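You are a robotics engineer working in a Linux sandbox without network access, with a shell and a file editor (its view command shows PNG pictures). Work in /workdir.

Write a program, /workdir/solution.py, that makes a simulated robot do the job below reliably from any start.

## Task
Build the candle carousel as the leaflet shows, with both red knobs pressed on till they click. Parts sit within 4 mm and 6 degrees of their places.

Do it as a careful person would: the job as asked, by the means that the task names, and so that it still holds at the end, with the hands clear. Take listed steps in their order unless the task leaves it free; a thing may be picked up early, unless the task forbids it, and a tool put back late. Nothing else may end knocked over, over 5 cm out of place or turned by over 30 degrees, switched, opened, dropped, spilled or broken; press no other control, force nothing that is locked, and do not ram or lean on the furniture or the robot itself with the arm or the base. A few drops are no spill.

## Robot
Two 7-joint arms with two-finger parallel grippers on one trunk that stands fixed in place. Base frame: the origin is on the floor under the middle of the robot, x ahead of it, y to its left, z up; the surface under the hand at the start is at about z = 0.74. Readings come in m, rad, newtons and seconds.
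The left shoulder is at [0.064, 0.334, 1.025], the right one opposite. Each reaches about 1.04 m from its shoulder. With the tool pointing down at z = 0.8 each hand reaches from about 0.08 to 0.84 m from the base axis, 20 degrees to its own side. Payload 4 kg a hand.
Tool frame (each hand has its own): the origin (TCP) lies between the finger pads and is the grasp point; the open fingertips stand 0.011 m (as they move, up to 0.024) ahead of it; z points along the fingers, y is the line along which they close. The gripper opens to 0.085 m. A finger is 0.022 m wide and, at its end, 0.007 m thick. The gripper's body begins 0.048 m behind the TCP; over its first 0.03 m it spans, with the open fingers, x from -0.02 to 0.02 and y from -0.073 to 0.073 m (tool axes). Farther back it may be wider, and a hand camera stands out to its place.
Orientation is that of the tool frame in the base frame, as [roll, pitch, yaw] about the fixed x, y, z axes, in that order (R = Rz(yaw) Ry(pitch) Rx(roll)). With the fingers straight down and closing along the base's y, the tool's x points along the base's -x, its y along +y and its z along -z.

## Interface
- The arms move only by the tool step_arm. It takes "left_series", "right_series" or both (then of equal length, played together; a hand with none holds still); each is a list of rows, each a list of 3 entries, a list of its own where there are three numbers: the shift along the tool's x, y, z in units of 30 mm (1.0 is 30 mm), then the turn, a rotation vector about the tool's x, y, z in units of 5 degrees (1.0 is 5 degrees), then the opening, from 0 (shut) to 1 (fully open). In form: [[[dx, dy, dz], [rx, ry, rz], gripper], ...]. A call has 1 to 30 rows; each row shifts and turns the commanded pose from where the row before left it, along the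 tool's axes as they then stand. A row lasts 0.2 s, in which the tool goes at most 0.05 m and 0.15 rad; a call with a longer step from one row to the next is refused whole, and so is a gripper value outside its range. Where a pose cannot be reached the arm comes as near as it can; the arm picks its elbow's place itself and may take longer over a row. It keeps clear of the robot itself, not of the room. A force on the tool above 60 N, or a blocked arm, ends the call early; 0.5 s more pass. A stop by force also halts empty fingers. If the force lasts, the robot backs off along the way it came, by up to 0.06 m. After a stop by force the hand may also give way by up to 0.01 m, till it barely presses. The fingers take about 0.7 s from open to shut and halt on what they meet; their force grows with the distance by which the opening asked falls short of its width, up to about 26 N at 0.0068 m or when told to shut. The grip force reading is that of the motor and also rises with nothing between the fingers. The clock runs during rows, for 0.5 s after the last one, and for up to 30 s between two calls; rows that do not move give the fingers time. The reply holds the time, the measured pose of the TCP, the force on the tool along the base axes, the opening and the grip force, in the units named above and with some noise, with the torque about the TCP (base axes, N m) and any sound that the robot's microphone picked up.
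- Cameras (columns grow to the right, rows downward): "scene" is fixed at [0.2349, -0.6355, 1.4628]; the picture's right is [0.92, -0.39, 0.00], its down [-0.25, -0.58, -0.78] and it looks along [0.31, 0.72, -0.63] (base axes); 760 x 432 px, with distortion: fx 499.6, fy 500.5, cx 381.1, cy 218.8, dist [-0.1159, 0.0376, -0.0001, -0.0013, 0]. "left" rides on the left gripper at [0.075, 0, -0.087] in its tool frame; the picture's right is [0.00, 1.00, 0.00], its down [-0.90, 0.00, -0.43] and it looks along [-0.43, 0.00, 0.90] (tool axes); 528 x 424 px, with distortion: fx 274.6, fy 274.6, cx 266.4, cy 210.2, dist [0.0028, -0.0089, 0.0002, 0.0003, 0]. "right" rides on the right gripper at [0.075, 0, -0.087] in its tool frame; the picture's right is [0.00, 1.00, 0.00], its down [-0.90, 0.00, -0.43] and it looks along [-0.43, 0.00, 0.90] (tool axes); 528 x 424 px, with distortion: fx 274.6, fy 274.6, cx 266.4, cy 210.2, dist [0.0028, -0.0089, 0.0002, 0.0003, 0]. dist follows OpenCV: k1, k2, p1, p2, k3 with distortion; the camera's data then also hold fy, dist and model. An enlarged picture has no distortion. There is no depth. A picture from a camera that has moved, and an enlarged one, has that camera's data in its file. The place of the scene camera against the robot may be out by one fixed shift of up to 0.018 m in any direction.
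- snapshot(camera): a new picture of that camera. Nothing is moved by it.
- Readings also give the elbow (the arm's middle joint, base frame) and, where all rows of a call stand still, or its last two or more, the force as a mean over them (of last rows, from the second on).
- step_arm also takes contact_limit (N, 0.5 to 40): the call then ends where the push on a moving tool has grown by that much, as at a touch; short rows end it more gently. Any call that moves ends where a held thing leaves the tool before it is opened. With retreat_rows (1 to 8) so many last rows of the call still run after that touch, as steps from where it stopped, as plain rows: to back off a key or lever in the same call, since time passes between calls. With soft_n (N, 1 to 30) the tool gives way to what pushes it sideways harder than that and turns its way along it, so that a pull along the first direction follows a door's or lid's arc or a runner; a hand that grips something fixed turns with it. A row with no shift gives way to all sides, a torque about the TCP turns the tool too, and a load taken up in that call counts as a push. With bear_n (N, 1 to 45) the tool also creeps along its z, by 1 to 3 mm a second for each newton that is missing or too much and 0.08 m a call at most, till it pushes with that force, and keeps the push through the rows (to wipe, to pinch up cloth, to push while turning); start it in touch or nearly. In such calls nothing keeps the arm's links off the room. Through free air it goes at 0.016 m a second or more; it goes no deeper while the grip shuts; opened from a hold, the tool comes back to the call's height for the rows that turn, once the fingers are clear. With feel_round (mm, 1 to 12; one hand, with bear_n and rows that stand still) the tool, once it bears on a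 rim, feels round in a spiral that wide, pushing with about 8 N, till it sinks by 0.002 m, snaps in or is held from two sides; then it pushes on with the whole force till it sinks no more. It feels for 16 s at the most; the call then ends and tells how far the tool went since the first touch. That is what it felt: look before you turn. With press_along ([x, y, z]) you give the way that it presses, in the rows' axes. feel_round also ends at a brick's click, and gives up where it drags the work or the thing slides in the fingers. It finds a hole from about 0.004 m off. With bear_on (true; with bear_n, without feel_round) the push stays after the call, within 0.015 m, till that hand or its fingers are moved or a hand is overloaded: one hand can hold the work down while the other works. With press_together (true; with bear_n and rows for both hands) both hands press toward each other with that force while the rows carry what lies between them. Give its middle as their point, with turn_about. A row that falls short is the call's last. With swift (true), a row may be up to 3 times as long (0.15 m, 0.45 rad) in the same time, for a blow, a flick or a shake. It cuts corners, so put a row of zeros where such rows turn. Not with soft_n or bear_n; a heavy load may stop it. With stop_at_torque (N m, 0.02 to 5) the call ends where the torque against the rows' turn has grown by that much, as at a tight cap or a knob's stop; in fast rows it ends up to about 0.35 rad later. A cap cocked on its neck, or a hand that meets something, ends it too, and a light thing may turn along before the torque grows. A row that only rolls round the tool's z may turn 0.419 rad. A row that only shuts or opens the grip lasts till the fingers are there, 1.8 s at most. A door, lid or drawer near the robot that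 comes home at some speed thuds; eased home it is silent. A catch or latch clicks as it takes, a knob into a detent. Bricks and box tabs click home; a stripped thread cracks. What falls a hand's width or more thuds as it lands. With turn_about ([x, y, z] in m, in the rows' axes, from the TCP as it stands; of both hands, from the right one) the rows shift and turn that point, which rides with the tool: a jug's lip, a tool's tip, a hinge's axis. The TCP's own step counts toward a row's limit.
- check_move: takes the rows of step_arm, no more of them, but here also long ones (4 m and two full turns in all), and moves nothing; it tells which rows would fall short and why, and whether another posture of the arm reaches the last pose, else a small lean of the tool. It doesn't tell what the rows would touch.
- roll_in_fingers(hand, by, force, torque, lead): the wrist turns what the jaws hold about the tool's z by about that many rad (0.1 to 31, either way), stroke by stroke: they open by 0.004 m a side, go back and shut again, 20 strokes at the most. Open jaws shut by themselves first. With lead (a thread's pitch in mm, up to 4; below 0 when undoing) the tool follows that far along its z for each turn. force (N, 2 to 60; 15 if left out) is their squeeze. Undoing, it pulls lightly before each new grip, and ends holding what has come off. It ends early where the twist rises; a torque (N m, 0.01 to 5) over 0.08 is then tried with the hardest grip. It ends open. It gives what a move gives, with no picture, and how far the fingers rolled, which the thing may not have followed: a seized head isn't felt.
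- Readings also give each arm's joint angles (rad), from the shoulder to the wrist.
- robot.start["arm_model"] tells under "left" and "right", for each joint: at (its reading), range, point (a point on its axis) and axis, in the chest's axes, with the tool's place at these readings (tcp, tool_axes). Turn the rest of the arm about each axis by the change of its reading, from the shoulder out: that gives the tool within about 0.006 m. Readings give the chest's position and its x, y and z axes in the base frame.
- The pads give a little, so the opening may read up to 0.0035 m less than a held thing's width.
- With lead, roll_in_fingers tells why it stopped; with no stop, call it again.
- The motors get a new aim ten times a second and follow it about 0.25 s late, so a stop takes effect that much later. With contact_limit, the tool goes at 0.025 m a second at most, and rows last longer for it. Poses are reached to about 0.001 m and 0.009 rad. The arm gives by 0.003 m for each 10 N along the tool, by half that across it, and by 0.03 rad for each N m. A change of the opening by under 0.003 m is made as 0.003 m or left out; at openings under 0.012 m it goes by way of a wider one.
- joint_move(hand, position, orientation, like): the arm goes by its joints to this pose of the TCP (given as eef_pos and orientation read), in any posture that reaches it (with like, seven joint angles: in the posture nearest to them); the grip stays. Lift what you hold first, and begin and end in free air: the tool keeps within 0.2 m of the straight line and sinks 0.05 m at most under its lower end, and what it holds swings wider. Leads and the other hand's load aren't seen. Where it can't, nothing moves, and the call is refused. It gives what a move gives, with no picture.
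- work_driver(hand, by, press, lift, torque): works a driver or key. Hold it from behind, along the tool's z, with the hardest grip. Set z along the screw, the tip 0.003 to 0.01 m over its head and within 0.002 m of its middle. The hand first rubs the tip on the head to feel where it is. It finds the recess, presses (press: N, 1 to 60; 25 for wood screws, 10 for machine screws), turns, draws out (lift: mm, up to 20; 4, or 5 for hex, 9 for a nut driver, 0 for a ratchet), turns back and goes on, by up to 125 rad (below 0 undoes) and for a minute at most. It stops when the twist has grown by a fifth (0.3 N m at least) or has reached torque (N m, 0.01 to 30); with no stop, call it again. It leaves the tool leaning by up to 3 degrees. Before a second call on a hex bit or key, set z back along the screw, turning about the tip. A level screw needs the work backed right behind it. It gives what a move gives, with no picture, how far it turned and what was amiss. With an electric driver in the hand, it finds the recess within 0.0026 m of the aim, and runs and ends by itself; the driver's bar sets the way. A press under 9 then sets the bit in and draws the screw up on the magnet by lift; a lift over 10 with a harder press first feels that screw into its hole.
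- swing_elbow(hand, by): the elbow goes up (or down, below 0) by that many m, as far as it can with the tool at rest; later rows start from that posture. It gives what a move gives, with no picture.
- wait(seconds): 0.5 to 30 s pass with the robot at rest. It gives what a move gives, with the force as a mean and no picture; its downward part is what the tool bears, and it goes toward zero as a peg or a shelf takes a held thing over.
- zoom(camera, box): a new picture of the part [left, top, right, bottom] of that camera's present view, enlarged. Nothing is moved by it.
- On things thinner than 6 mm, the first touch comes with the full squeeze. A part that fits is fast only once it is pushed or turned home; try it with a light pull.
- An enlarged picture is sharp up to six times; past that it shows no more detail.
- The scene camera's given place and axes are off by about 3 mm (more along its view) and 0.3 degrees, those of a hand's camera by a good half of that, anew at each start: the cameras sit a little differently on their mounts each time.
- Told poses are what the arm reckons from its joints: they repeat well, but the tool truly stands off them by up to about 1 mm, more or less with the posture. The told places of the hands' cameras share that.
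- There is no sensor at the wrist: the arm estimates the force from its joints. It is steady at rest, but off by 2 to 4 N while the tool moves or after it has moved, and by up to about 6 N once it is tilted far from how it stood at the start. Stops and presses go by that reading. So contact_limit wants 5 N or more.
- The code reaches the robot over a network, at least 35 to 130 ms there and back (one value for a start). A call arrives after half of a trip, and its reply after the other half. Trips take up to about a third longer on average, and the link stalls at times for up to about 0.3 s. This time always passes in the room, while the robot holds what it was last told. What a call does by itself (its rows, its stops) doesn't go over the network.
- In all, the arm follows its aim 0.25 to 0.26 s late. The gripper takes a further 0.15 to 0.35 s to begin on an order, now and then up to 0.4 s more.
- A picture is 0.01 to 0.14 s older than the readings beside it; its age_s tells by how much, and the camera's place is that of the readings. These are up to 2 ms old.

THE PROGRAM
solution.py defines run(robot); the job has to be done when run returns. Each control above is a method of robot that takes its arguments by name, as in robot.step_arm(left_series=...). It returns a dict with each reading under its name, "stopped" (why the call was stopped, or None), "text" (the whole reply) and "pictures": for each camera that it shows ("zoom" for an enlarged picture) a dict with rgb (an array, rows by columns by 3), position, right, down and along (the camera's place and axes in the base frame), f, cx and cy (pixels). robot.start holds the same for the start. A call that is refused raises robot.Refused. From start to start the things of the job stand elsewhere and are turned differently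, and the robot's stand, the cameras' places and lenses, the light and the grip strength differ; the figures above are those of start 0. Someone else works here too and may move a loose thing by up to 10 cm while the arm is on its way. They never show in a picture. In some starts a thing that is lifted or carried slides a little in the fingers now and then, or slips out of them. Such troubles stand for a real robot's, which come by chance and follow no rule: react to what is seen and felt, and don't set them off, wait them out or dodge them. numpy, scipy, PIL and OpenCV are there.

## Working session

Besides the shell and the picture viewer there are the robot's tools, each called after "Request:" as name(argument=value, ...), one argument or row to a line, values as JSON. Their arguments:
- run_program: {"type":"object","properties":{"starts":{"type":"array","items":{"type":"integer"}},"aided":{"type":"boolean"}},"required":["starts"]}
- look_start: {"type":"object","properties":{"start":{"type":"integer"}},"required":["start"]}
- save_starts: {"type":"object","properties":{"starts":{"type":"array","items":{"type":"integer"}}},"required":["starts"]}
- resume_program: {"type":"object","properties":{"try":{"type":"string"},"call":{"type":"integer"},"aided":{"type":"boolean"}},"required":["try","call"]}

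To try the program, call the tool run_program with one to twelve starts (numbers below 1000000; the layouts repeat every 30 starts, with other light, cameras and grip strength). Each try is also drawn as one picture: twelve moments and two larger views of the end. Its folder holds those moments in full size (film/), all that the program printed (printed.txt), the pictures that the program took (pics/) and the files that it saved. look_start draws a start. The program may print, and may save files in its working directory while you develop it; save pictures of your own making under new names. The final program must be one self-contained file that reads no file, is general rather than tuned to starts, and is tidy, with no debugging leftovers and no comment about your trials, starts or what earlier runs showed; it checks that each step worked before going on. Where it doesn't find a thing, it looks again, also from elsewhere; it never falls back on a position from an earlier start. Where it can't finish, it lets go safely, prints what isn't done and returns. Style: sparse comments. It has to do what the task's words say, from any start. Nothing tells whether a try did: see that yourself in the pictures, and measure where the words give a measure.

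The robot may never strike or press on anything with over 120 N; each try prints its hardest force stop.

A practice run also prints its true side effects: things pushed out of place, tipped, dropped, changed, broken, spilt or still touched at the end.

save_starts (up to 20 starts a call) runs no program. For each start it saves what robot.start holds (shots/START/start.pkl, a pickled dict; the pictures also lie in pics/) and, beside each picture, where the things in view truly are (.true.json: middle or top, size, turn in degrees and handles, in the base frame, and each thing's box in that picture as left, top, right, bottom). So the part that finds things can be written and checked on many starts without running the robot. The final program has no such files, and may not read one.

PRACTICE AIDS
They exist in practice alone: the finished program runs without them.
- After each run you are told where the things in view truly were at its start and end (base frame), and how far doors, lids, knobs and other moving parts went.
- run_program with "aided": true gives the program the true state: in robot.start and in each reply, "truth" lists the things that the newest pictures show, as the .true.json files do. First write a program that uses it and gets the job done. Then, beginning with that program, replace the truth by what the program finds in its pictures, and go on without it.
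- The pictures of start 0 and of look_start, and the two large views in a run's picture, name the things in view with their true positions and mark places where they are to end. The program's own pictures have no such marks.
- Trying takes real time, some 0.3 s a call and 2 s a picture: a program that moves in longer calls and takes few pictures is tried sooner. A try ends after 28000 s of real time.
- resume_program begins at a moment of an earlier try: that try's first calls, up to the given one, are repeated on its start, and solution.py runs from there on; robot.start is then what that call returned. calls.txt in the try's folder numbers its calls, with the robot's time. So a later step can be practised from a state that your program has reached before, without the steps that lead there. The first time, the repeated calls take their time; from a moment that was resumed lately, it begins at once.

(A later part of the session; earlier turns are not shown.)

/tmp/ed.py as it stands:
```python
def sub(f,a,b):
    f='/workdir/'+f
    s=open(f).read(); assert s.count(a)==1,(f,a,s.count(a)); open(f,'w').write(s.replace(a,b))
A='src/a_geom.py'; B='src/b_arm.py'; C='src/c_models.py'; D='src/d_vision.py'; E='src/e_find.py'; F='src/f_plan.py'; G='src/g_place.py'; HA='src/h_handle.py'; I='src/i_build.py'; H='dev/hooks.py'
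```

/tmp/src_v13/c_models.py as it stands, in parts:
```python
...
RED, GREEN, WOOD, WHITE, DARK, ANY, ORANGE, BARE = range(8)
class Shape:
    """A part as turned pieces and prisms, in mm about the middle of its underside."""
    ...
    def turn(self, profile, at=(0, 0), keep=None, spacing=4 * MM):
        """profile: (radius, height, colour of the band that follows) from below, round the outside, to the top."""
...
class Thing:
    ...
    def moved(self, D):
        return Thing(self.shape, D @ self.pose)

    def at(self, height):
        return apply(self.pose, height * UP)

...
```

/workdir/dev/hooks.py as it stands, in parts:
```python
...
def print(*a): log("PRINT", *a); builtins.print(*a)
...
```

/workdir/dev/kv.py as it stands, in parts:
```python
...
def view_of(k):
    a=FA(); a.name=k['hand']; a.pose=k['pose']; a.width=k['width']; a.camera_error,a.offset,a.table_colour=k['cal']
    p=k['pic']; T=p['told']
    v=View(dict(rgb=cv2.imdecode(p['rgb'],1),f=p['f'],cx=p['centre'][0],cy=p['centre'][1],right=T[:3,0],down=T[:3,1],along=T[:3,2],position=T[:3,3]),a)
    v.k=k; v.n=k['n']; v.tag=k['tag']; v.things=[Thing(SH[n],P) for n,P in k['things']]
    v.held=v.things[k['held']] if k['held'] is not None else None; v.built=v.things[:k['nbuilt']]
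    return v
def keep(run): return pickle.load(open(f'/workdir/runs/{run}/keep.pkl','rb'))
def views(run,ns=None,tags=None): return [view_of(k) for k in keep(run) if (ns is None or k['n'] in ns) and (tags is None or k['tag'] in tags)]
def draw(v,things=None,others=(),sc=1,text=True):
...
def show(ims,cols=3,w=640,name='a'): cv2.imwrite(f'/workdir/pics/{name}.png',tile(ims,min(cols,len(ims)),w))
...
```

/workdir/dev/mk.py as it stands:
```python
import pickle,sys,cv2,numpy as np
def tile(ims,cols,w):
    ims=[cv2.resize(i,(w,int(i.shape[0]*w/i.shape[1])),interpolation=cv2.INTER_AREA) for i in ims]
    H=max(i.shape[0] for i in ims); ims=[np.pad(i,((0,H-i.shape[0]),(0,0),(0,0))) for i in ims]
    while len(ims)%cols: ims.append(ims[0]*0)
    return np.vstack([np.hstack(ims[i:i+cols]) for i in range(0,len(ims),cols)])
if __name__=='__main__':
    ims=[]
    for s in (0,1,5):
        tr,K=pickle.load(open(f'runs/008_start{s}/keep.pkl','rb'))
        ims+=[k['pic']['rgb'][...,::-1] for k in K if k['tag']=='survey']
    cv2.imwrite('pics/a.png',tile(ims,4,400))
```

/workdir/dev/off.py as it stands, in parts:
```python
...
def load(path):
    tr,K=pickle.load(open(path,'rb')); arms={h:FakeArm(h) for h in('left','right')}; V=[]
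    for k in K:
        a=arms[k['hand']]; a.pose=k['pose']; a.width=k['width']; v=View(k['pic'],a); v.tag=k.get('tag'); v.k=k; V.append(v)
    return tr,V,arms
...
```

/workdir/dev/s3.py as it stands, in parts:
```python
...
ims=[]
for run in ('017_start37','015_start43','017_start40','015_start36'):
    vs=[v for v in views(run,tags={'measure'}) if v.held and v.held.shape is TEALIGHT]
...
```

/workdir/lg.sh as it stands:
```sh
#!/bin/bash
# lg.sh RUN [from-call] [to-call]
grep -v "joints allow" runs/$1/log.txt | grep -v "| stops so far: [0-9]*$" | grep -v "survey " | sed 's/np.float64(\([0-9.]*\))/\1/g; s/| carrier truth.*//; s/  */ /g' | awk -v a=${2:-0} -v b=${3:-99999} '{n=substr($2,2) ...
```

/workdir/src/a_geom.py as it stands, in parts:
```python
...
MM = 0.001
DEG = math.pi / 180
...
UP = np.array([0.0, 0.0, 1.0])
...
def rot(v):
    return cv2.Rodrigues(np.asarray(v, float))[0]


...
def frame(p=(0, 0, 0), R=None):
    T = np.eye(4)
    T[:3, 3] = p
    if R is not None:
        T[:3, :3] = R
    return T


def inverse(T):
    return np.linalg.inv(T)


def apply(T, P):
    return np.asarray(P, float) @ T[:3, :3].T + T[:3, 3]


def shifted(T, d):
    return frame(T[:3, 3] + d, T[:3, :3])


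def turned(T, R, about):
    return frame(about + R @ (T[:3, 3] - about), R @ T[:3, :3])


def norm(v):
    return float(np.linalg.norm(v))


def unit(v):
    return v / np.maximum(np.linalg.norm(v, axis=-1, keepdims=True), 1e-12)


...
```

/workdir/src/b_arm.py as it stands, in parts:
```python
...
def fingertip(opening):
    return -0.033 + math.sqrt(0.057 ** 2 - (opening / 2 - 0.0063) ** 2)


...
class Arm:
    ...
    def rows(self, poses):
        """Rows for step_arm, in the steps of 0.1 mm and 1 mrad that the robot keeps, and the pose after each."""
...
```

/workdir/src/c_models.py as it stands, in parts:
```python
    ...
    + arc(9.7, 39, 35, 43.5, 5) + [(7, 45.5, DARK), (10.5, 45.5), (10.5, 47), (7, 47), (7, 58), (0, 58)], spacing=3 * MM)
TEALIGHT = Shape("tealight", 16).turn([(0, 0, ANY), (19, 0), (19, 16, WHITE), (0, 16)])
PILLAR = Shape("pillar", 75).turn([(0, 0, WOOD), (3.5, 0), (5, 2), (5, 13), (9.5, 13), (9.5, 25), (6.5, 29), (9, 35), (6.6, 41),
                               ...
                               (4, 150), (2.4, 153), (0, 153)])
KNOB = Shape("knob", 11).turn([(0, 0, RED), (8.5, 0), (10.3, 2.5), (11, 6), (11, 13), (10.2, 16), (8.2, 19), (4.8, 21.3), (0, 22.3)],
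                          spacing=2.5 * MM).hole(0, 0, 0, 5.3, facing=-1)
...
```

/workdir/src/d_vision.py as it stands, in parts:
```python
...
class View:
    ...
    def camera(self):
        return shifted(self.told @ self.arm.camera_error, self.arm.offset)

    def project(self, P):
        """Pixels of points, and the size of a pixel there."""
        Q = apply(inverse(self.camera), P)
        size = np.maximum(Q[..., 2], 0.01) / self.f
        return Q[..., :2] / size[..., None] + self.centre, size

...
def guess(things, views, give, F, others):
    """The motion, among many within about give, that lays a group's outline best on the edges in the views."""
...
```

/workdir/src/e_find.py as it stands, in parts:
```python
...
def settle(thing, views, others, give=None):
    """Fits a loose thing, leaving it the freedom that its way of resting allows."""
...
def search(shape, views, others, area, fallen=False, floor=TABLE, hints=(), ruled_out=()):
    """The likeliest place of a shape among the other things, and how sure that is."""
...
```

View /workdir/pics/a.png

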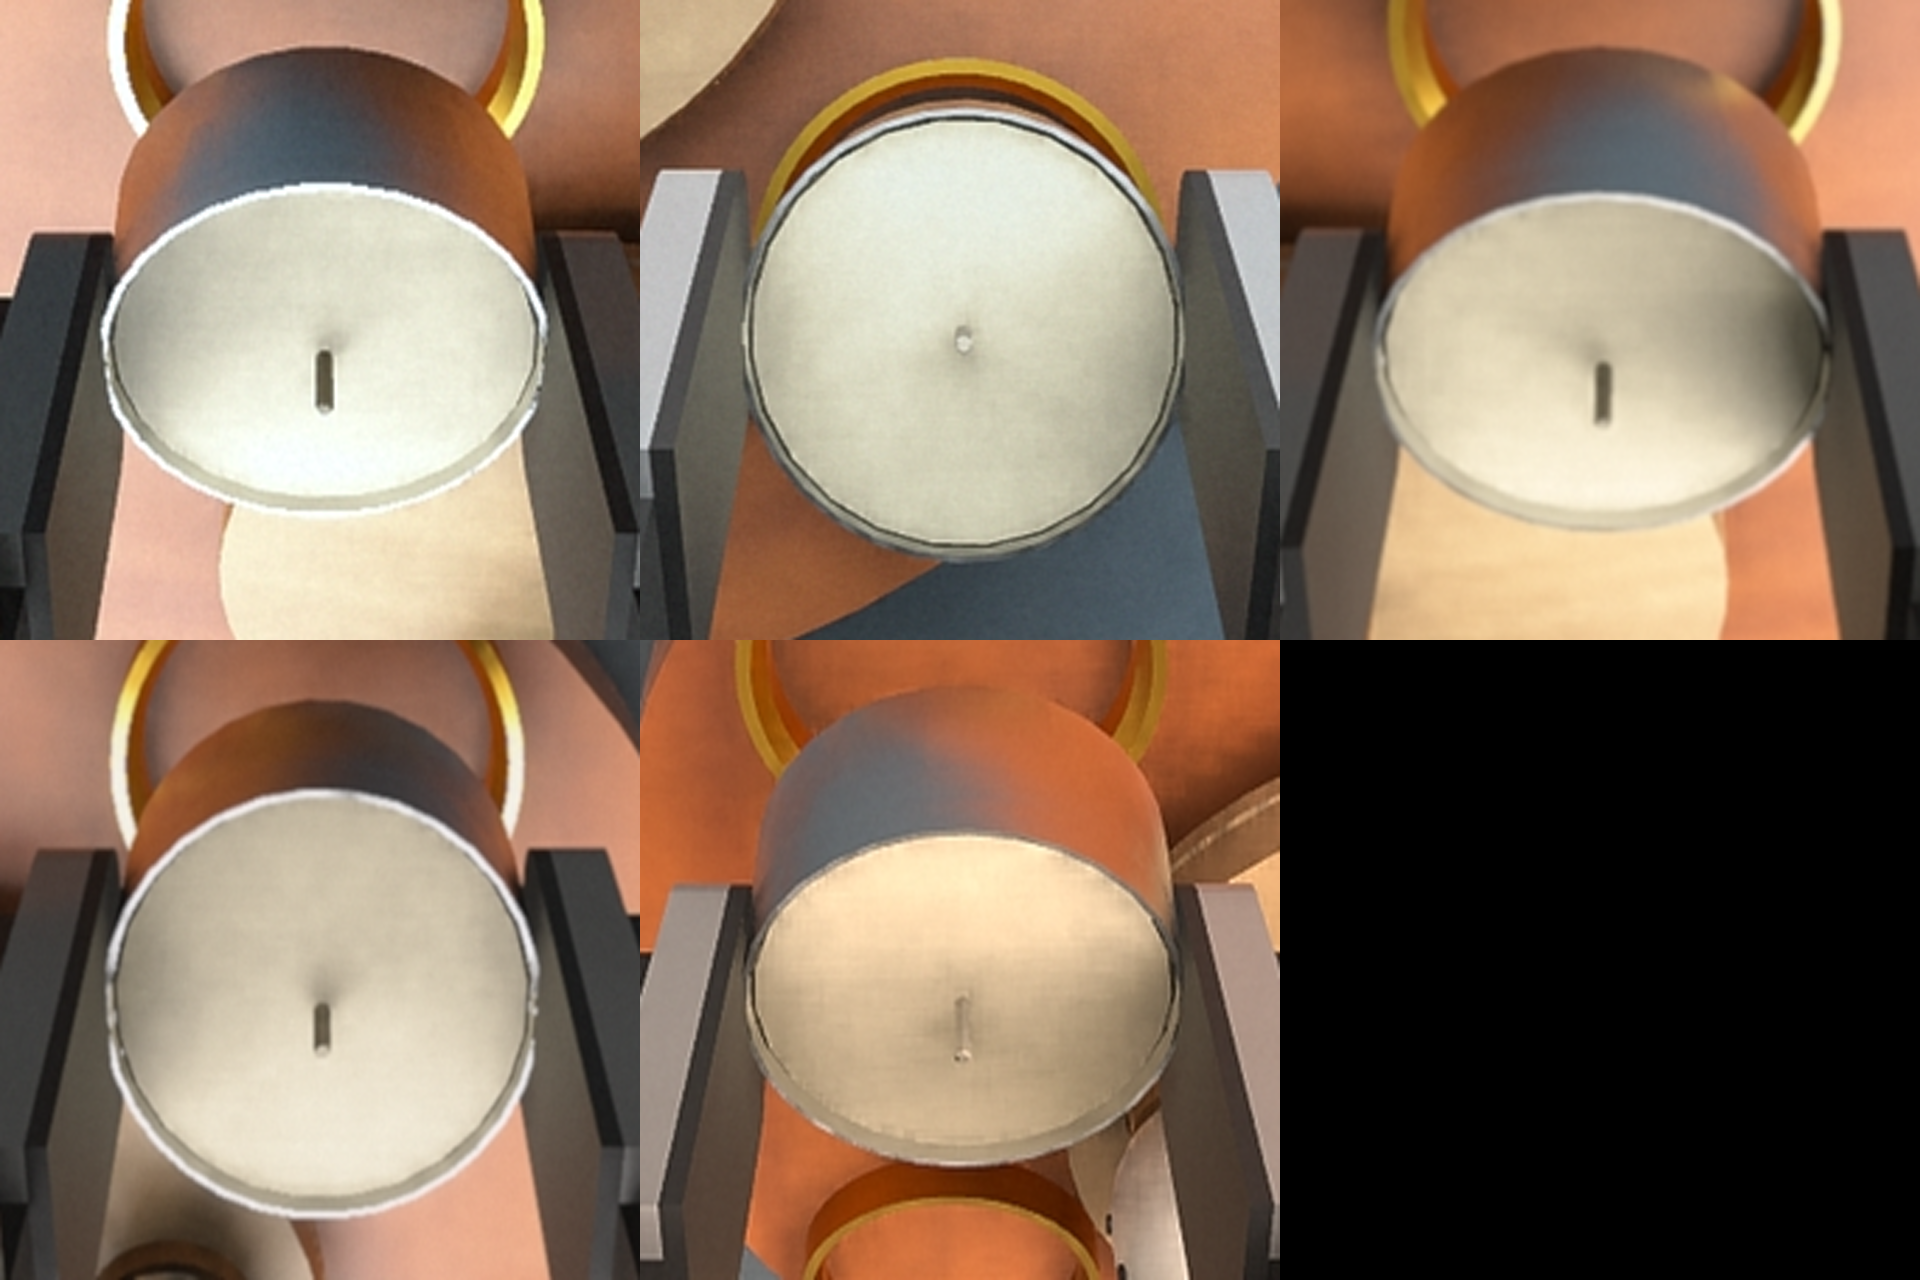

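```bash
cd /workdir/dev; cat > s4.py <<'E'
from kv import *
import re,collections
vv=lambda s:np.array(s.split(),float)
def dataset():
    out=[]
    for f in sorted(glob.glob('/workdir/runs/01[3-7]_*/log.txt')):
        run=f.split('/')[3]; first=True; rows={}
        for l in open(f):
            if 'jaws' in l: first=True
            m=re.search(r'#(\d+) +measure (\w+) .*in hand \[(.*?)\] \[(.*?)\].* truth d\[(.*?)\] tilt ([\d.]+)/(\d+).*carrier truth d\[(.*?)\]',l)
            if m and int(m[7])<20:
                if first: rows[int(m[1])]=m
                first=False
        if not rows: continue
        for k in keep(run):
            if k['n'] in rows and k['tag']=='measure':
                m=rows[k['n']]; k['delta']=vv(m[3])*MM,vv(m[4])*DEG; k['err']=(vv(m[5])-vv(m[8])*[1,1,0])*MM; k['run']=run; k['name']=m[2]; out.append(k)
    return out
if __name__=='__main__':
    d=dataset(); pickle.dump(d,open('/tmp/meas.pkl','wb')); print(len(d))
E
python3 s4.py
cat > s5.py <<'E'
from kv import *
import collections
DATA=pickle.load(open('/tmp/meas.pkl','rb'))
def case(k,shape=None):
    v=view_of(k); p=v.held; h=GRIPS[p.shape].height*UP
    hold=inverse(v.tool)@p.pose; c=apply(hold,h)
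    pre=shifted(turned(hold,rot(-k['delta'][1]),c),-k['delta'][0])
    mid=p.shape.edges[:,2].max()/2
    true=p.at(mid)-k['err']
    return v,Thing(shape or p.shape,v.tool@pre),[t for t in v.things if t is not p],true,mid
def old(v,part,others):
    pads=frame(apply(v.tool,[0,0,fingertip(v.arm.width)-8*MM]),v.tool[:3,:3])
    best=part,0.0
    for slid in (None,(2,0.5,3,0.5,4,2),(4,0.5,7,0.5,10,3)):
        found=part.moved(guess([part],[v],slid,pads,others)) if slid else part
        for spread in (2.5*MM,MM):
            D,support=fit([found],[v],(1.5,0.7,1.5,0.5,2,1.5),pads,others,spread); found=found.moved(D)
        if support>best[1]+0.05: best=found,support
        if best[1]>0.75: break
    return best
def stats(tag,E,S=None,RAY=None):
    E=np.array(E)*1000; L=np.linalg.norm(E[:,:2],axis=1)
    print(tag,len(E),'lat rms %.2f p90 %.2f max %.2f'%(np.sqrt((L**2).mean()),np.percentile(L,90),L.max()),'z %.2f %.2f'%(E[:,2].mean(),E[:,2].std()),'' if S is None else 'sup %.2f'%np.mean(S),'' if RAY is None else 'ray %.2f %.2f'%(np.mean(RAY)*1000,np.std(RAY)*1000),flush=True)
def test(name,shape=None,f=old,tag=''):
    E,S,RAY=[],[],[]
    for k in DATA:
        if k['name']!=name: continue
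        v,part,others,true,mid=case(k,shape); found,s=f(v,part,others)
        E.append(found.at(mid)-true); S.append(s); RAY.append(E[-1]@unit(true-v.camera[:3,3]))
    stats(name+' '+tag,E,S,RAY)
if __name__=='__main__':
    for n in ('tealight','knob','pillar','tree'): test(n,f=lambda v,p,o:(p,0),tag='prior')
    for rb,rt,h in ((19,19,16),(18.3,19,16),(18.3,18.7,16),(18,18.7,15.7),(18.5,18.5,15.7)):
        test('tealight',Shape("tealight",16).turn([(0,0,ANY),(rb,0),(rt,h,WHITE),(0,h)]),tag=str((rb,rt,h)))
E
OMP_NUM_THREADS=1 python3 s5.py
```

```text
238
tealight prior 54 lat rms 0.91 p90 1.21 max 2.16 z 0.02 0.93 sup 0.00 ray 0.14 1.01
knob prior 46 lat rms 1.38 p90 2.01 max 4.17 z 0.04 1.30 sup 0.00 ray -0.03 1.71
pillar prior 36 lat rms 1.04 p90 1.60 max 2.32 z 0.29 0.88 sup 0.00 ray -0.19 0.99
tree prior 22 lat rms 1.29 p90 1.62 max 3.66 z -0.01 0.30 sup 0.00 ray 0.37 1.07
tealight (19, 19, 16) 54 lat rms 2.39 p90 3.50 max 5.37 z -1.82 1.29 sup 0.93 ray 2.85 1.41
tealight (18.3, 19, 16) 54 lat rms 0.97 p90 1.44 max 2.75 z -0.26 1.29 sup 0.90 ray 0.47 1.43
tealight (18.3, 18.7, 16) 54 lat rms 0.97 p90 1.50 max 2.93 z 0.10 1.28 sup 0.91 ray 0.06 1.47
tealight (18, 18.7, 15.7) 54 lat rms 1.48 p90 2.10 max 3.75 z 1.11 1.65 sup 0.91 ray -1.40 1.93
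tealight (18.5, 18.5, 15.7) 54 lat rms 1.27 p90 1.63 max 5.69 z 0.35 1.58 sup 0.92 ray -0.08 1.90
```

```bash
cd /workdir/dev; cat > s6.py <<'E'
from s5 import *
def make(lat,ver,e):
    def f(v,part,others):
        key=(v.k['run'],v.n,id(part.shape))
        if key not in C: C[key]=old(v,part,others)
        found,s=C[key]
        h=GRIPS[SH[part.shape.name]].height
        sight=found.at(h)-v.camera[:3,3]
        size=np.linalg.norm(part.points-part.middle,axis=1).max()
        w=sight/(np.array([lat,lat,ver])*MM)**2
        t=-(w@(found.at(h)-part.at(h)))/(w@sight+(size/(e*MM))**2)
        return found.moved(frame(t*sight)),s
    return f
C={}
T=Shape("tealight",16).turn([(0,0,ANY),(18.3,0),(18.8,16,WHITE),(0,16)])
K=Shape("knob",11).turn([(0,0,RED),(8.4,0),(10.2,2.5),(10.9,6),(10.9,13),(10.1,16),(8.1,19),(4.7,21.2),(0,22.2)],spacing=2.5*MM)
for n,sh in (('tealight',T),('knob',None),('knob',K),('pillar',None),('tree',None),('snowman',None),('turntable',None)):
    for a in ((1,2,0.001),(1,2,0.15),(1,2,0.3),(1,1.2,0.3),(1.5,1.5,0.3)):
        test(n,sh,make(*a),str(a))
E
OMP_NUM_THREADS=1 python3 s6.py
```

```text
tealight (1, 2, 0.001) 54 lat rms 0.99 p90 1.51 max 2.92 z -0.03 1.32 sup 0.91 ray 0.21 1.49
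tealight (1, 2, 0.15) 54 lat rms 0.84 p90 1.36 max 2.08 z -0.02 1.07 sup 0.91 ray 0.19 1.18
tealight (1, 2, 0.3) 54 lat rms 0.78 p90 1.17 max 2.14 z 0.00 0.83 sup 0.91 ray 0.17 0.91
tealight (1, 1.2, 0.3) 54 lat rms 0.80 p90 1.10 max 2.38 z 0.03 0.80 sup 0.91 ray 0.14 0.90
tealight (1.5, 1.5, 0.3) 54 lat rms 0.81 p90 1.20 max 2.37 z 0.02 0.86 sup 0.91 ray 0.15 0.96
knob (1, 2, 0.001) 46 lat rms 1.33 p90 1.81 max 3.94 z -0.78 0.84 sup 0.92 ray 0.99 1.27
knob (1, 2, 0.15) 46 lat rms 1.28 p90 1.85 max 3.92 z -0.39 0.96 sup 0.92 ray 0.47 1.41
knob (1, 2, 0.3) 46 lat rms 1.31 p90 2.02 max 4.06 z -0.17 1.09 sup 0.92 ray 0.19 1.55
knob (1, 1.2, 0.3) 46 lat rms 1.35 p90 2.09 max 4.20 z -0.10 1.14 sup 0.92 ray 0.11 1.62
knob (1.5, 1.5, 0.3) 46 lat rms 1.34 p90 2.09 max 4.19 z -0.16 1.12 sup 0.92 ray 0.19 1.59
knob (1, 2, 0.001) 46 lat rms 1.17 p90 1.92 max 3.41 z -0.11 0.92 sup 0.92 ray 0.13 1.31
knob (1, 2, 0.15) 46 lat rms 1.24 p90 2.03 max 3.70 z -0.06 1.01 sup 0.92 ray 0.06 1.44
knob (1, 2, 0.3) 46 lat rms 1.31 p90 2.03 max 3.98 z -0.03 1.11 sup 0.92 ray 0.02 1.57
knob (1, 1.2, 0.3) 46 lat rms 1.35 p90 2.07 max 4.15 z -0.01 1.15 sup 0.92 ray -0.01 1.63
knob (1.5, 1.5, 0.3) 46 lat rms 1.33 p90 2.09 max 4.09 z -0.01 1.13 sup 0.92 ray 0.00 1.60
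pillar (1, 2, 0.001) 36 lat rms 1.13 p90 1.73 max 2.12 z -0.34 0.58 sup 0.90 ray 0.69 0.76
pillar (1, 2, 0.15) 36 lat rms 1.10 p90 1.70 max 1.92 z -0.32 0.57 sup 0.90 ray 0.65 0.74
pillar (1, 2, 0.3) 36 lat rms 1.04 p90 1.57 max 1.88 z -0.27 0.55 sup 0.90 ray 0.55 0.70
pillar (1, 1.2, 0.3) 36 lat rms 1.03 p90 1.53 max 1.88 z -0.25 0.54 sup 0.90 ray 0.52 0.69
pillar (1.5, 1.5, 0.3) 36 lat rms 1.07 p90 1.65 max 1.84 z -0.29 0.56 sup 0.90 ray 0.60 0.72
tree (1, 2, 0.001) 22 lat rms 0.66 p90 0.93 max 1.26 z 0.23 0.34 sup 0.91 ray -0.08 0.58
tree (1, 2, 0.15) 22 lat rms 0.68 p90 0.95 max 1.28 z 0.21 0.34 sup 0.91 ray -0.02 0.60
tree (1, 2, 0.3) 22 lat rms 0.78 p90 1.29 max 1.34 z 0.17 0.37 sup 0.91 ray 0.08 0.72
tree (1, 1.2, 0.3) 22 lat rms 0.78 p90 1.26 max 1.33 z 0.17 0.37 sup 0.91 ray 0.09 0.71
tree (1.5, 1.5, 0.3) 22 lat rms 0.70 p90 1.00 max 1.27 z 0.19 0.34 sup 0.91 ray 0.03 0.62
snowman (1, 2, 0.001) 23 lat rms 0.61 p90 0.86 max 1.27 z 0.27 0.39 sup 0.89 ray 0.06 0.40
snowman (1, 2, 0.15) 23 lat rms 0.62 p90 0.87 max 1.28 z 0.26 0.39 sup 0.89 ray 0.10 0.41
snowman (1, 2, 0.3) 23 lat rms 0.68 p90 1.01 max 1.31 z 0.24 0.40 sup 0.89 ray 0.16 0.47
snowman (1, 1.2, 0.3) 23 lat rms 0.70 p90 1.06 max 1.32 z 0.22 0.39 sup 0.89 ray 0.19 0.48
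snowman (1.5, 1.5, 0.3) 23 lat rms 0.65 p90 0.92 max 1.30 z 0.24 0.39 sup 0.89 ray 0.15 0.43
turntable (1, 2, 0.001) 25 lat rms 0.76 p90 1.00 max 1.14 z -0.78 0.34 sup 0.96 ray 0.70 0.39
turntable (1, 2, 0.15) 25 lat rms 0.76 p90 1.00 max 1.14 z -0.78 0.34 sup 0.96 ray 0.70 0.40
turntable (1, 2, 0.3) 25 lat rms 0.76 p90 1.00 max 1.15 z -0.79 0.34 sup 0.96 ray 0.71 0.40
turntable (1, 1.2, 0.3) 25 lat rms 0.77 p90 1.01 max 1.16 z -0.78 0.35 sup 0.96 ray 0.69 0.41
turntable (1.5, 1.5, 0.3) 25 lat rms 0.77 p90 1.01 max 1.15 z -0.78 0.35 sup 0.96 ray 0.70 0.40
```

```bash
cd /workdir; PYTHONPATH=/tmp python3 - <<'E'
from ed import *
sub(C,'''.turn([(0, 0, ANY), (19, 0), (19, 16, WHITE), (0, 16)])''','''.turn([(0, 0, ANY), (18.3, 0), (18.8, 16, WHITE), (0, 16)])''')
sub(C,'''[(0, 0, RED), (8.5, 0), (10.3, 2.5), (11, 6), (11, 13), (10.2, 16), (8.2, 19), (4.8, 21.3), (0, 22.3)]''','''[(0, 0, RED), (8.4, 0), (10.2, 2.5), (10.9, 6), (10.9, 13), (10.1, 16), (8.1, 19), (4.7, 21.2), (0, 22.2)]''')
E
cd dev; cat > s7.py <<'E'
from s5 import *
ims=[]
for k in DATA:
    if k['name']=='knob':
        v,part,others,true,mid=case(k); found,s=old(v,part,others); e=(found.at(mid)-true)*1000
        if norm(e[:2])>1.8:
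            tr=min([x for x in k['truth'] if 'knob' in x['name']],key=lambda x:norm(true-x['centre']))
            print(k['run'],k['n'],e,s,tr['tilt'],(part.at(mid)-true)*1000, v.tool[:3,2])
            im=draw(v,[found],others,sc=3); uv,z=v.project(found.middle); u,w=(uv*3).astype(int); r=int(3*0.025/z)
            ims.append(cv2.resize(im[max(0,w-r):w+r,max(0,u-r):u+r],(640,640)))
show(ims[:6])
E
OMP_NUM_THREADS=1 python3 s7.py
```

```text
013_start0 398 [1.58 1.17 1.4 ] 0.9318181818181818 7 [1.41 1.57 2.41] [ 0.    0.01 -1.  ]
013_start0 482 [-0.53 -2.25 -0.31] 0.9142857142857143 0 [-0.72 -1.85 -0.4 ] [ 0.  0. -1.]
013_start9 408 [1.82 0.45 3.12] 0.926829268292683 4 [2.03 0.24 3.32] [ 0.17  0.19 -0.97]
015_start31 304 [ 1.64  3.   -2.03] 0.9318181818181818 15 [ 1.66  2.72 -3.11] [ 0.07  0.24 -0.97]
015_start36 313 [ 1.37  2.78 -2.82] 0.9130434782608695 18 [ 2.37  3.44 -4.33] [ 0.07  0.26 -0.96]
015_start36 335 [ 0.96 -2.4   1.75] 0.9318181818181818 19 [ 2.28 -3.37  2.49] [-0.  0. -1.]
```

View /workdir/pics/a.png

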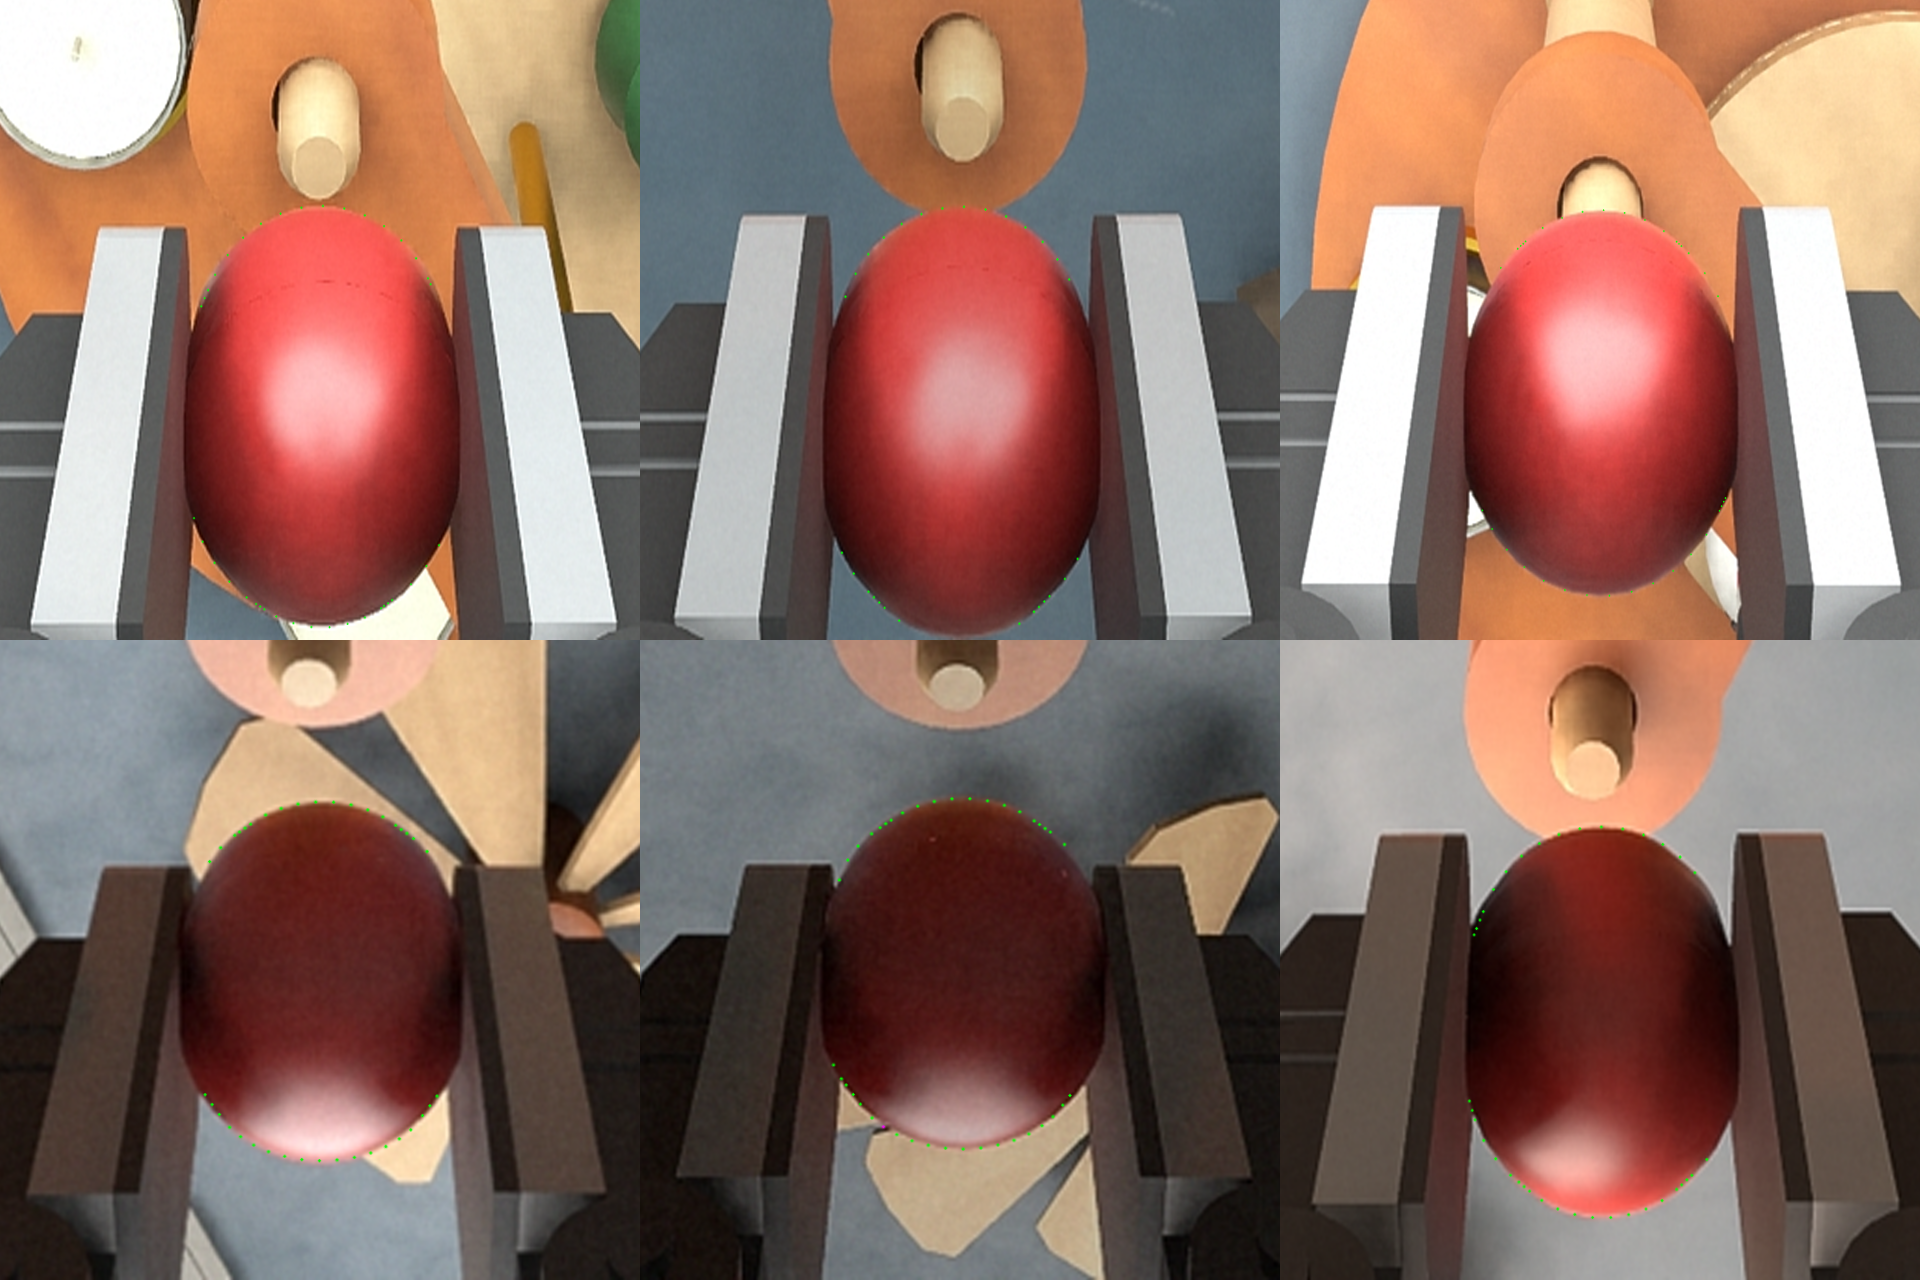

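```bash
cd /workdir/dev; cat > s8.py <<'E'
from kv import *
ims=[]
for v in views('017_start37'):
    if v.n<357: continue
    for x in v.k['truth']:
        if 'knob' in x['name'] and x['tilt']>30 and v.tag!='measure':
            uv,z=v.project(np.array(x['centre'])); r=int(0.022/z); u,w=uv.astype(int)
            if min(u,w)<r or u+r>v.rgb.shape[1] or w+r>v.rgb.shape[0]: continue
            im=cv2.resize(v.rgb[w-r:w+r,u-r:u+r,::-1],(320,320),interpolation=cv2.INTER_CUBIC)
            cv2.putText(im,f"{v.n} {v.tag} t{x['tilt']} {z*1000:.2f}",(4,20),0,0.6,(0,255,255),1); ims.append(im)
print(len(ims)); show(ims[:24],6,320)
E
OMP_NUM_THREADS=1 python3 s8.py; cd ..;  W=250 ./lg.sh 017_start37 525 999 | head -60
```

```text
14
 831.2 #525 ! seat the knob does not go into its place 
 831.2 #525 PRINT the knob does not go into its place; going at it again
 831.2 #525 plan knob right tilt -0 cost 0.00 goal 0 cpu 0.0
 831.2 #525 plan knob right tilt 15 cost 0.24 goal 12 cpu 0.4
 845.6 #533 look_round True knob [ 512.5 -436.4 740. ] truth d[ 0.5 -0.4 -0.4] tilt 0.0/90 yaw 0/130
 845.6 #533 ! confirm the knob is not where it was expected [0.41, 0.44, 0.75, 0.75]
 845.6 #533 ! grasp the knob is not where it was expected 
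 845.6 #533 ! seat the knob is not where it was expected 
 845.6 #533 PRINT the knob is not where it was expected; going at it again
 845.6 #533 plan knob right tilt -0 cost 0.00 goal 0 cpu 0.0
 845.6 #533 plan knob right tilt 15 cost 0.24 goal 23 cpu 0.4
 852.2 #536 confirm knob 0.66 moved [ 0.2 -0.4 -0. ] 0.0 deg truth d[ 0.7 -0.8 -0.4] tilt 0.0/90 yaw 0/130
 855.1 #538 creep False off [ 0.2 -0.3 -0.1] dF [ 0.6 -0.6 3. ]
 856.4 #539 creep False off [ 0.4 -0.4 -0.1] dF [-1.2 0. -0.7]
 857.5 #540 jaws 0.0 -> 24.1 grip 22.7 dF [ 1.2 -0.5 -0.4]
 866.0 #545 measure knob [0.8, 0.82, 0.91] in hand [-2.2 -0.1 3.3] [-0.6 -4.4 0.2] carrier [ 0.3 -0.1 -0.1] 0.0 off seat [ 1.8 3.5 28.6] truth d[ 1.4 2.1 -2.5] tilt 4.3/90 yaw -19/112 
 867.5 #547 measure knob [0.84, 0.79, 0.89] in hand [0.3 0.2 0.1] [-0.4 -0.4 0.1] carrier [-0.3 -0.2 0. ] 0.1 off seat [ 0.5 0.6 16.2] truth d[ 1.1 1.8 -2.8] tilt 0.3/93 yaw -19/113 
 870.9 #549 creep False off [0.2 0.4 4. ] dF [-2.2 0. 5.3]
 872.5 #550 reply step_arm | heard: thud
 872.5 #550 jaws 35.0 -> 35.6 grip 0.1 dF [ 0.6 0.7 -4.4]
 878.7 #556 look_round True knob [738.5 -71.3 740. ] truth d[ 2.5 -0.3 0.7] tilt 0.0/109 yaw -0/-138
 878.7 #556 ! confirm the knob is not where it was expected [0.21, 0.23, 0.61, 0.59, 0.74, 0.74]
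 878.7 #556 ! seat the knob is not where it was expected 
 878.7 #556 PRINT the knob is not where it was expected; going at it again
 878.7 #556 plan knob None cpu 0.5
 878.7 #556 plan knob None cpu 0.5
 878.7 #556 plan knob None cpu 0.5
 878.7 #556 plan knob None cpu 0.5
 878.7 #556 plan block None cpu 0.3
 878.7 #556 plan knob None cpu 0.5
 878.7 #556 plan block right tilt -0 cost 0.69 goal 0 cpu 0.3
 878.7 #556 plan knob None cpu 0.5
 878.7 #556 plan block right tilt -0 cost 0.12 goal 0 cpu 0.1
 878.7 #556 plan knob None cpu 0.5
 878.7 #556 plan block right tilt -0 cost 0.01 goal 0 cpu 0.0
 878.7 #556 plan knob None cpu 0.5
 878.7 #556 plan block right tilt -0 cost 0.00 goal 0 cpu 0.0
 878.7 #556 plan knob None cpu 0.5
 878.7 #556 plan block right tilt -0 cost 0.00 goal 0 cpu 0.0
 878.7 #556 plan knob None cpu 0.5
 878.7 #556 plan block right tilt -0 cost 0.00 goal 0 cpu 0.0
 878.7 #556 plan knob None cpu 0.5
 878.7 #556 plan block right tilt -0 cost 0.00 goal 0 cpu 0.0
 878.7 #556 plan knob None cpu 0.5
 878.7 #556 plan block right tilt -0 cost 0.01 goal 0 cpu 0.0
 878.7 #556 plan knob None cpu 0.5
 878.7 #556 plan block right tilt -0 cost 0.12 goal 0 cpu 0.1
 878.7 #556 plan knob None cpu 0.5
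 878.7 #556 plan block right tilt -0 cost 0.69 goal 0 cpu 0.3
 878.7 #556 SLIDE False
 878.7 #556 PRINT there is no way to take hold of the knob; going at it again
 903.1 #570 SURVEY changed: [] views 126
 903.1 #570 plan knob None cpu 0.5
 903.1 #570 plan knob None cpu 0.5
 903.1 #570 plan knob None cpu 0.5
 903.1 #570 plan knob None cpu 0.5
 903.1 #570 plan block None cpu 0.3
 903.1 #570 plan knob None cpu 0.5
 903.1 #570 plan block right tilt -0 cost 0.68 goal 0 cpu 0.3
 903.1 #570 plan knob None cpu 0.5
```

View /workdir/pics/a.png

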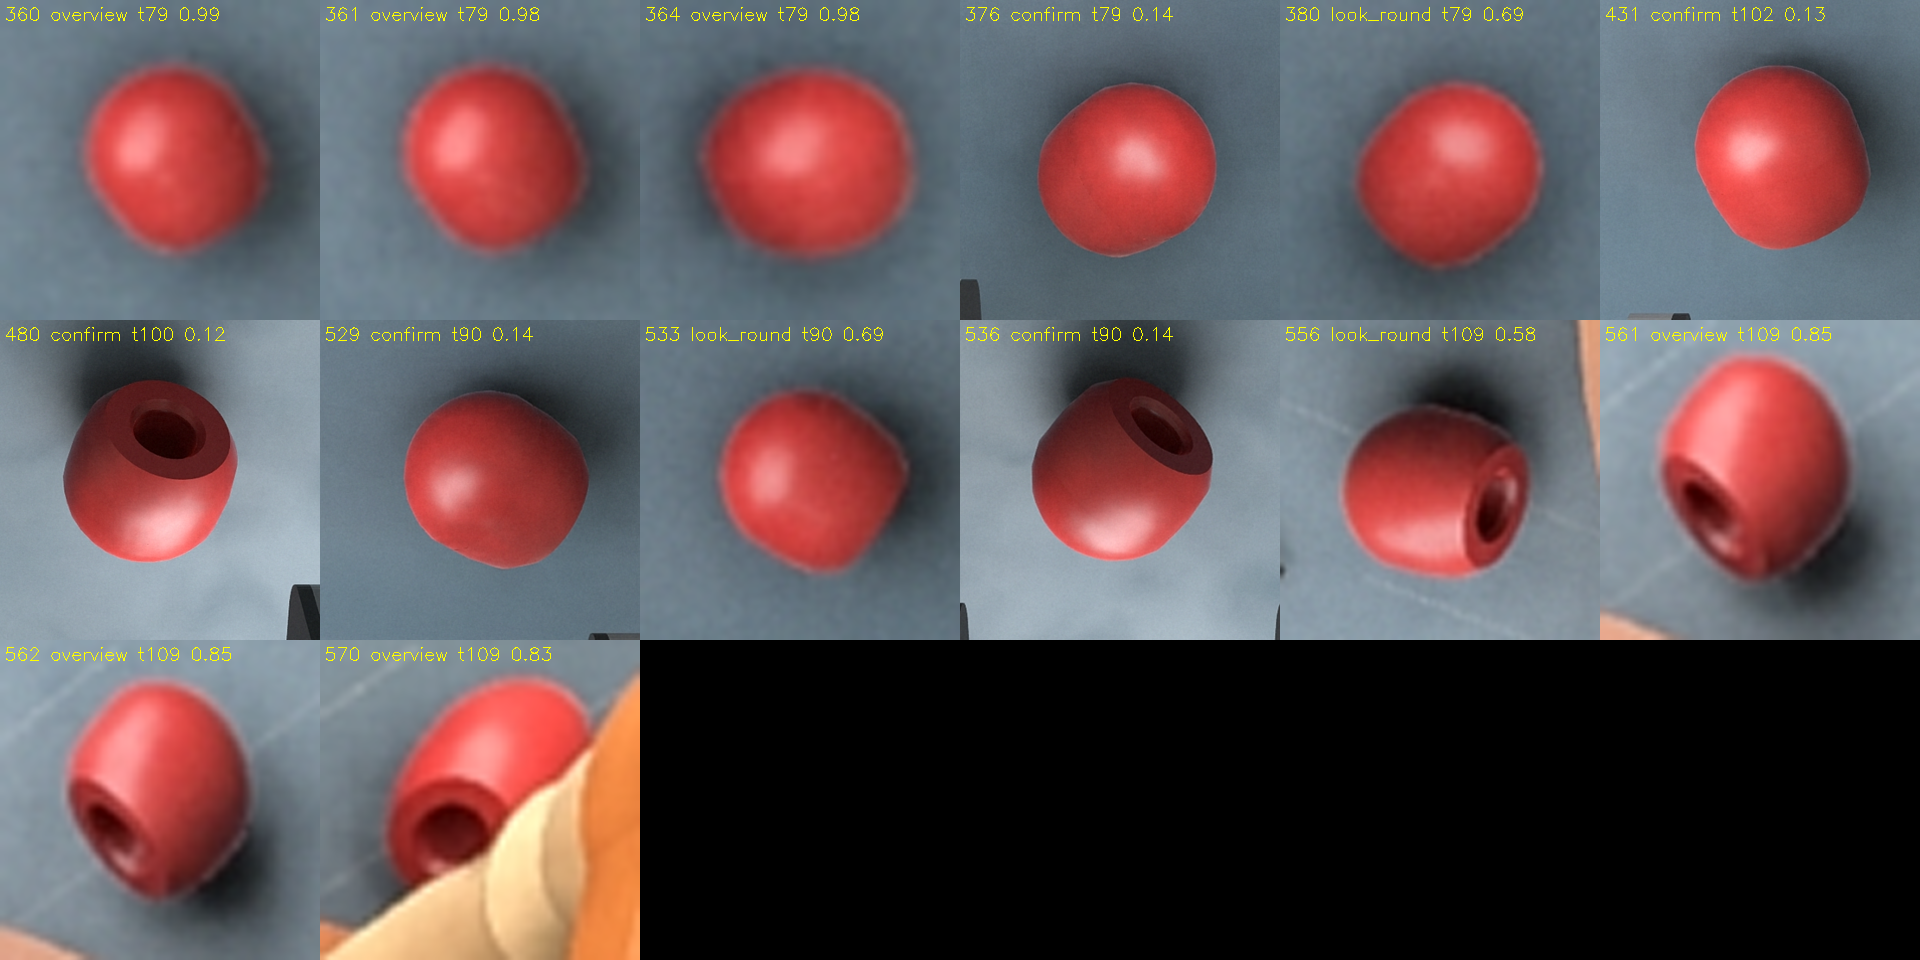

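```bash
cd /workdir; for f in runs/*/log.txt; do awk -v f=$f '/ jaws /{j=$1; jn=$2} /left the tool/ && !/FAKE/{print f, $1-j, jn, $2, $6,$7,$8,$9; p=1} /SURVEY changed/ && p{print "     ", $0; p=0} /PRINT/ && p==1{print "     ",$0; p=2}' $f; done | cut -c1-200; ls runs | wc -l
```

```text
runs/013_start1/log.txt 6.3 #230 #234 in row 7 (right
       420.7 #234 PRINT the pillar has slipped out of the fingers; trying again
       438.4 #249   SURVEY changed: [('pillar', '[ 582.2 -313.3  748.4] 89')] views 55
runs/013_start3/log.txt 10.3 #589 #595 in row 6 (left
       974.0 #595 PRINT the fan has slipped out of the fingers; trying again
       992.7 #613   SURVEY changed: [('snowman', '[604.7 101.9 764.9] 0'), ('tree', '[643.2 107.  764.9] 0'), ('tealight', '[586.2  60.8 757.5] 0'), ('tealight', '[582.1 139.7 757.5] 0'), ('pillar', '
runs/015_start31/log.txt 1.5 #185 #186 in row 4 (right
       350.2 #186 PRINT the tealight has slipped out of the fingers; going at it again
       370.2 #203   SURVEY changed: [] views 48
runs/015_start33/log.txt 1.4 #165 #166 in row 4 (left
       341.6 #166 PRINT the tealight has slipped out of the fingers; going at it again
       363.4 #184   SURVEY changed: [] views 44
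runs/015_start33/log.txt 1.5 #283 #284 in row 4 (left
       533.2 #284 PRINT the bridge has slipped out of the fingers; going at it again
       550.5 #300   SURVEY changed: [] views 69
runs/015_start36/log.txt 19.7 #159 #170 in row 1 (left
runs/015_start36/log.txt 1.6 #170 #171 in row 4 (left
       359.1 #171 PRINT the tealight has slipped out of the fingers; going at it again
       382.4 #190   SURVEY changed: [('knob', '[ 429.1 -206.3  740.8] 23')] views 45
runs/015_start44/log.txt 1.2 #199 #200 in row 4 (right
       392.0 #200 PRINT the tealight has slipped out of the fingers; going at it again
       412.3 #217   SURVEY changed: [] views 50
runs/015_start44/log.txt 1.5 #224 #225 in row 4 (left
       431.4 #225 PRINT the tealight has slipped out of the fingers; going at it again
       451.9 #241   SURVEY changed: [] views 59
runs/017_start34/log.txt 4.8 #62 #65 in row 7 (left
       143.4 #65 PRINT the turntable has slipped out of the fingers; going at it again
       162.7 #83   SURVEY changed: [('turntable', '[ 428.4 -156.1  739.9] 21')] views 27
runs/017_start34/log.txt 4.6 #316 #319 in row 6 (right
       569.0 #319 PRINT the pillar has slipped out of the fingers; going at it again
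       584.9 #334   SURVEY changed: [('pillar', '[ 500.5 -290.8  750.1] 91')] views 83
59
```

```bash
cd /workdir/dev; cat > s9.py <<'E'
from kv import *
rng=np.random.default_rng(0)
bad={'old':0,'new':0}; n=0; t0=time.time()
for f in sorted(glob.glob('/workdir/runs/01[57]_*/keep.pkl')):
    run=f.split('/')[3]; vs=views(run,tags={'circle'})[:10]; out=[]
    for v in vs:
        v.arm.camera_error=np.eye(4)
        base=v.things[0].moved(frame(np.append(rng.normal(size=2)*3*MM,0)))
        found=base
        for spread in (4*MM,MM):
            D,s=fit([found],[v],(6,6,4,1,1,3),spread=spread); found=found.moved(D)
        f2,s2=settle(base,[v],[],(6,6,4,1,1,3))
        bad['old']+=s<0.8; bad['new']+=s2<0.8; n+=1; out.append('%.2f/%.2f'%(s,s2))
    print(run,*out,flush=True)
print(bad,n,time.time()-t0)
E
OMP_NUM_THREADS=1 python3 s9.py
```

```text
015_start30 0.97/0.97 0.98/0.98 0.97/0.97 0.96/0.96 0.98/0.98 0.97/0.97 0.96/0.96 0.98/0.98 0.95/0.95 0.90/0.90
015_start31 0.94/0.94 0.95/0.95 0.97/0.97 0.97/0.97 0.96/0.96 0.97/0.97 0.97/0.98 0.97/0.97 0.95/0.95 0.87/0.96
015_start32 0.97/0.97 0.97/0.97 0.98/0.98 0.97/0.97 0.97/0.97 0.96/0.96 0.97/0.97 0.97/0.97 0.96/0.96 0.92/0.92
015_start33 0.93/0.93 0.92/0.92 0.96/0.96 0.96/0.96 0.43/0.92 0.97/0.97 0.98/0.98 0.99/0.99 0.95/0.95 0.96/0.96
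015_start36 0.96/0.96 0.95/0.95 0.98/0.98 0.98/0.98 0.96/0.96 0.97/0.97 0.98/0.98 0.98/0.98 0.96/0.96 0.94/0.94
015_start38 0.95/0.95 0.94/0.94 0.97/0.97 0.97/0.97 0.94/0.94 0.96/0.96 0.97/0.97 0.98/0.98 0.94/0.94 0.76/0.93
015_start43 0.96/0.96 0.91/0.91 0.96/0.96 0.52/0.97 0.42/0.92 0.96/0.96 0.97/0.97 0.98/0.98 0.95/0.95 0.93/0.93
015_start44 0.97/0.97 0.96/0.97 0.98/0.98 0.98/0.98 0.96/0.96 0.96/0.96 0.97/0.97 0.98/0.98 0.93/0.93 0.35/0.91
017_start34 0.98/0.98 0.96/0.96 0.99/0.99 0.49/0.97 0.96/0.96 0.97/0.97 0.98/0.98 0.99/0.99 0.96/0.96 0.96/0.96
017_start35 0.98/0.98 0.90/0.90 0.90/0.90 0.96/0.96 0.96/0.96 0.97/0.97 0.95/0.95 0.90/0.90 0.92/0.91 0.91/0.91
017_start37 0.95/0.95 0.67/0.91 0.93/0.93 0.97/0.97 0.96/0.96 0.54/0.96 0.97/0.97 0.96/0.96 0.89/0.90 0.37/0.92
017_start39 0.50/0.96 0.96/0.96 0.98/0.98 0.98/0.98 0.96/0.96 0.97/0.97 0.97/0.97 0.34/0.98 0.50/0.96 0.37/0.94
017_start40 0.96/0.96 0.94/0.94 0.96/0.96 0.97/0.97 0.95/0.95 0.96/0.96 0.97/0.97 0.98/0.98 0.93/0.93 0.73/0.92
017_start41 0.71/0.96 0.95/0.95 0.97/0.97 0.38/0.97 0.35/0.95 0.32/0.96 0.95/0.95 0.47/0.97 0.37/0.97 0.95/0.95
{'old': np.int64(20), 'new': np.int64(0)} 140 23.18371081352234
```

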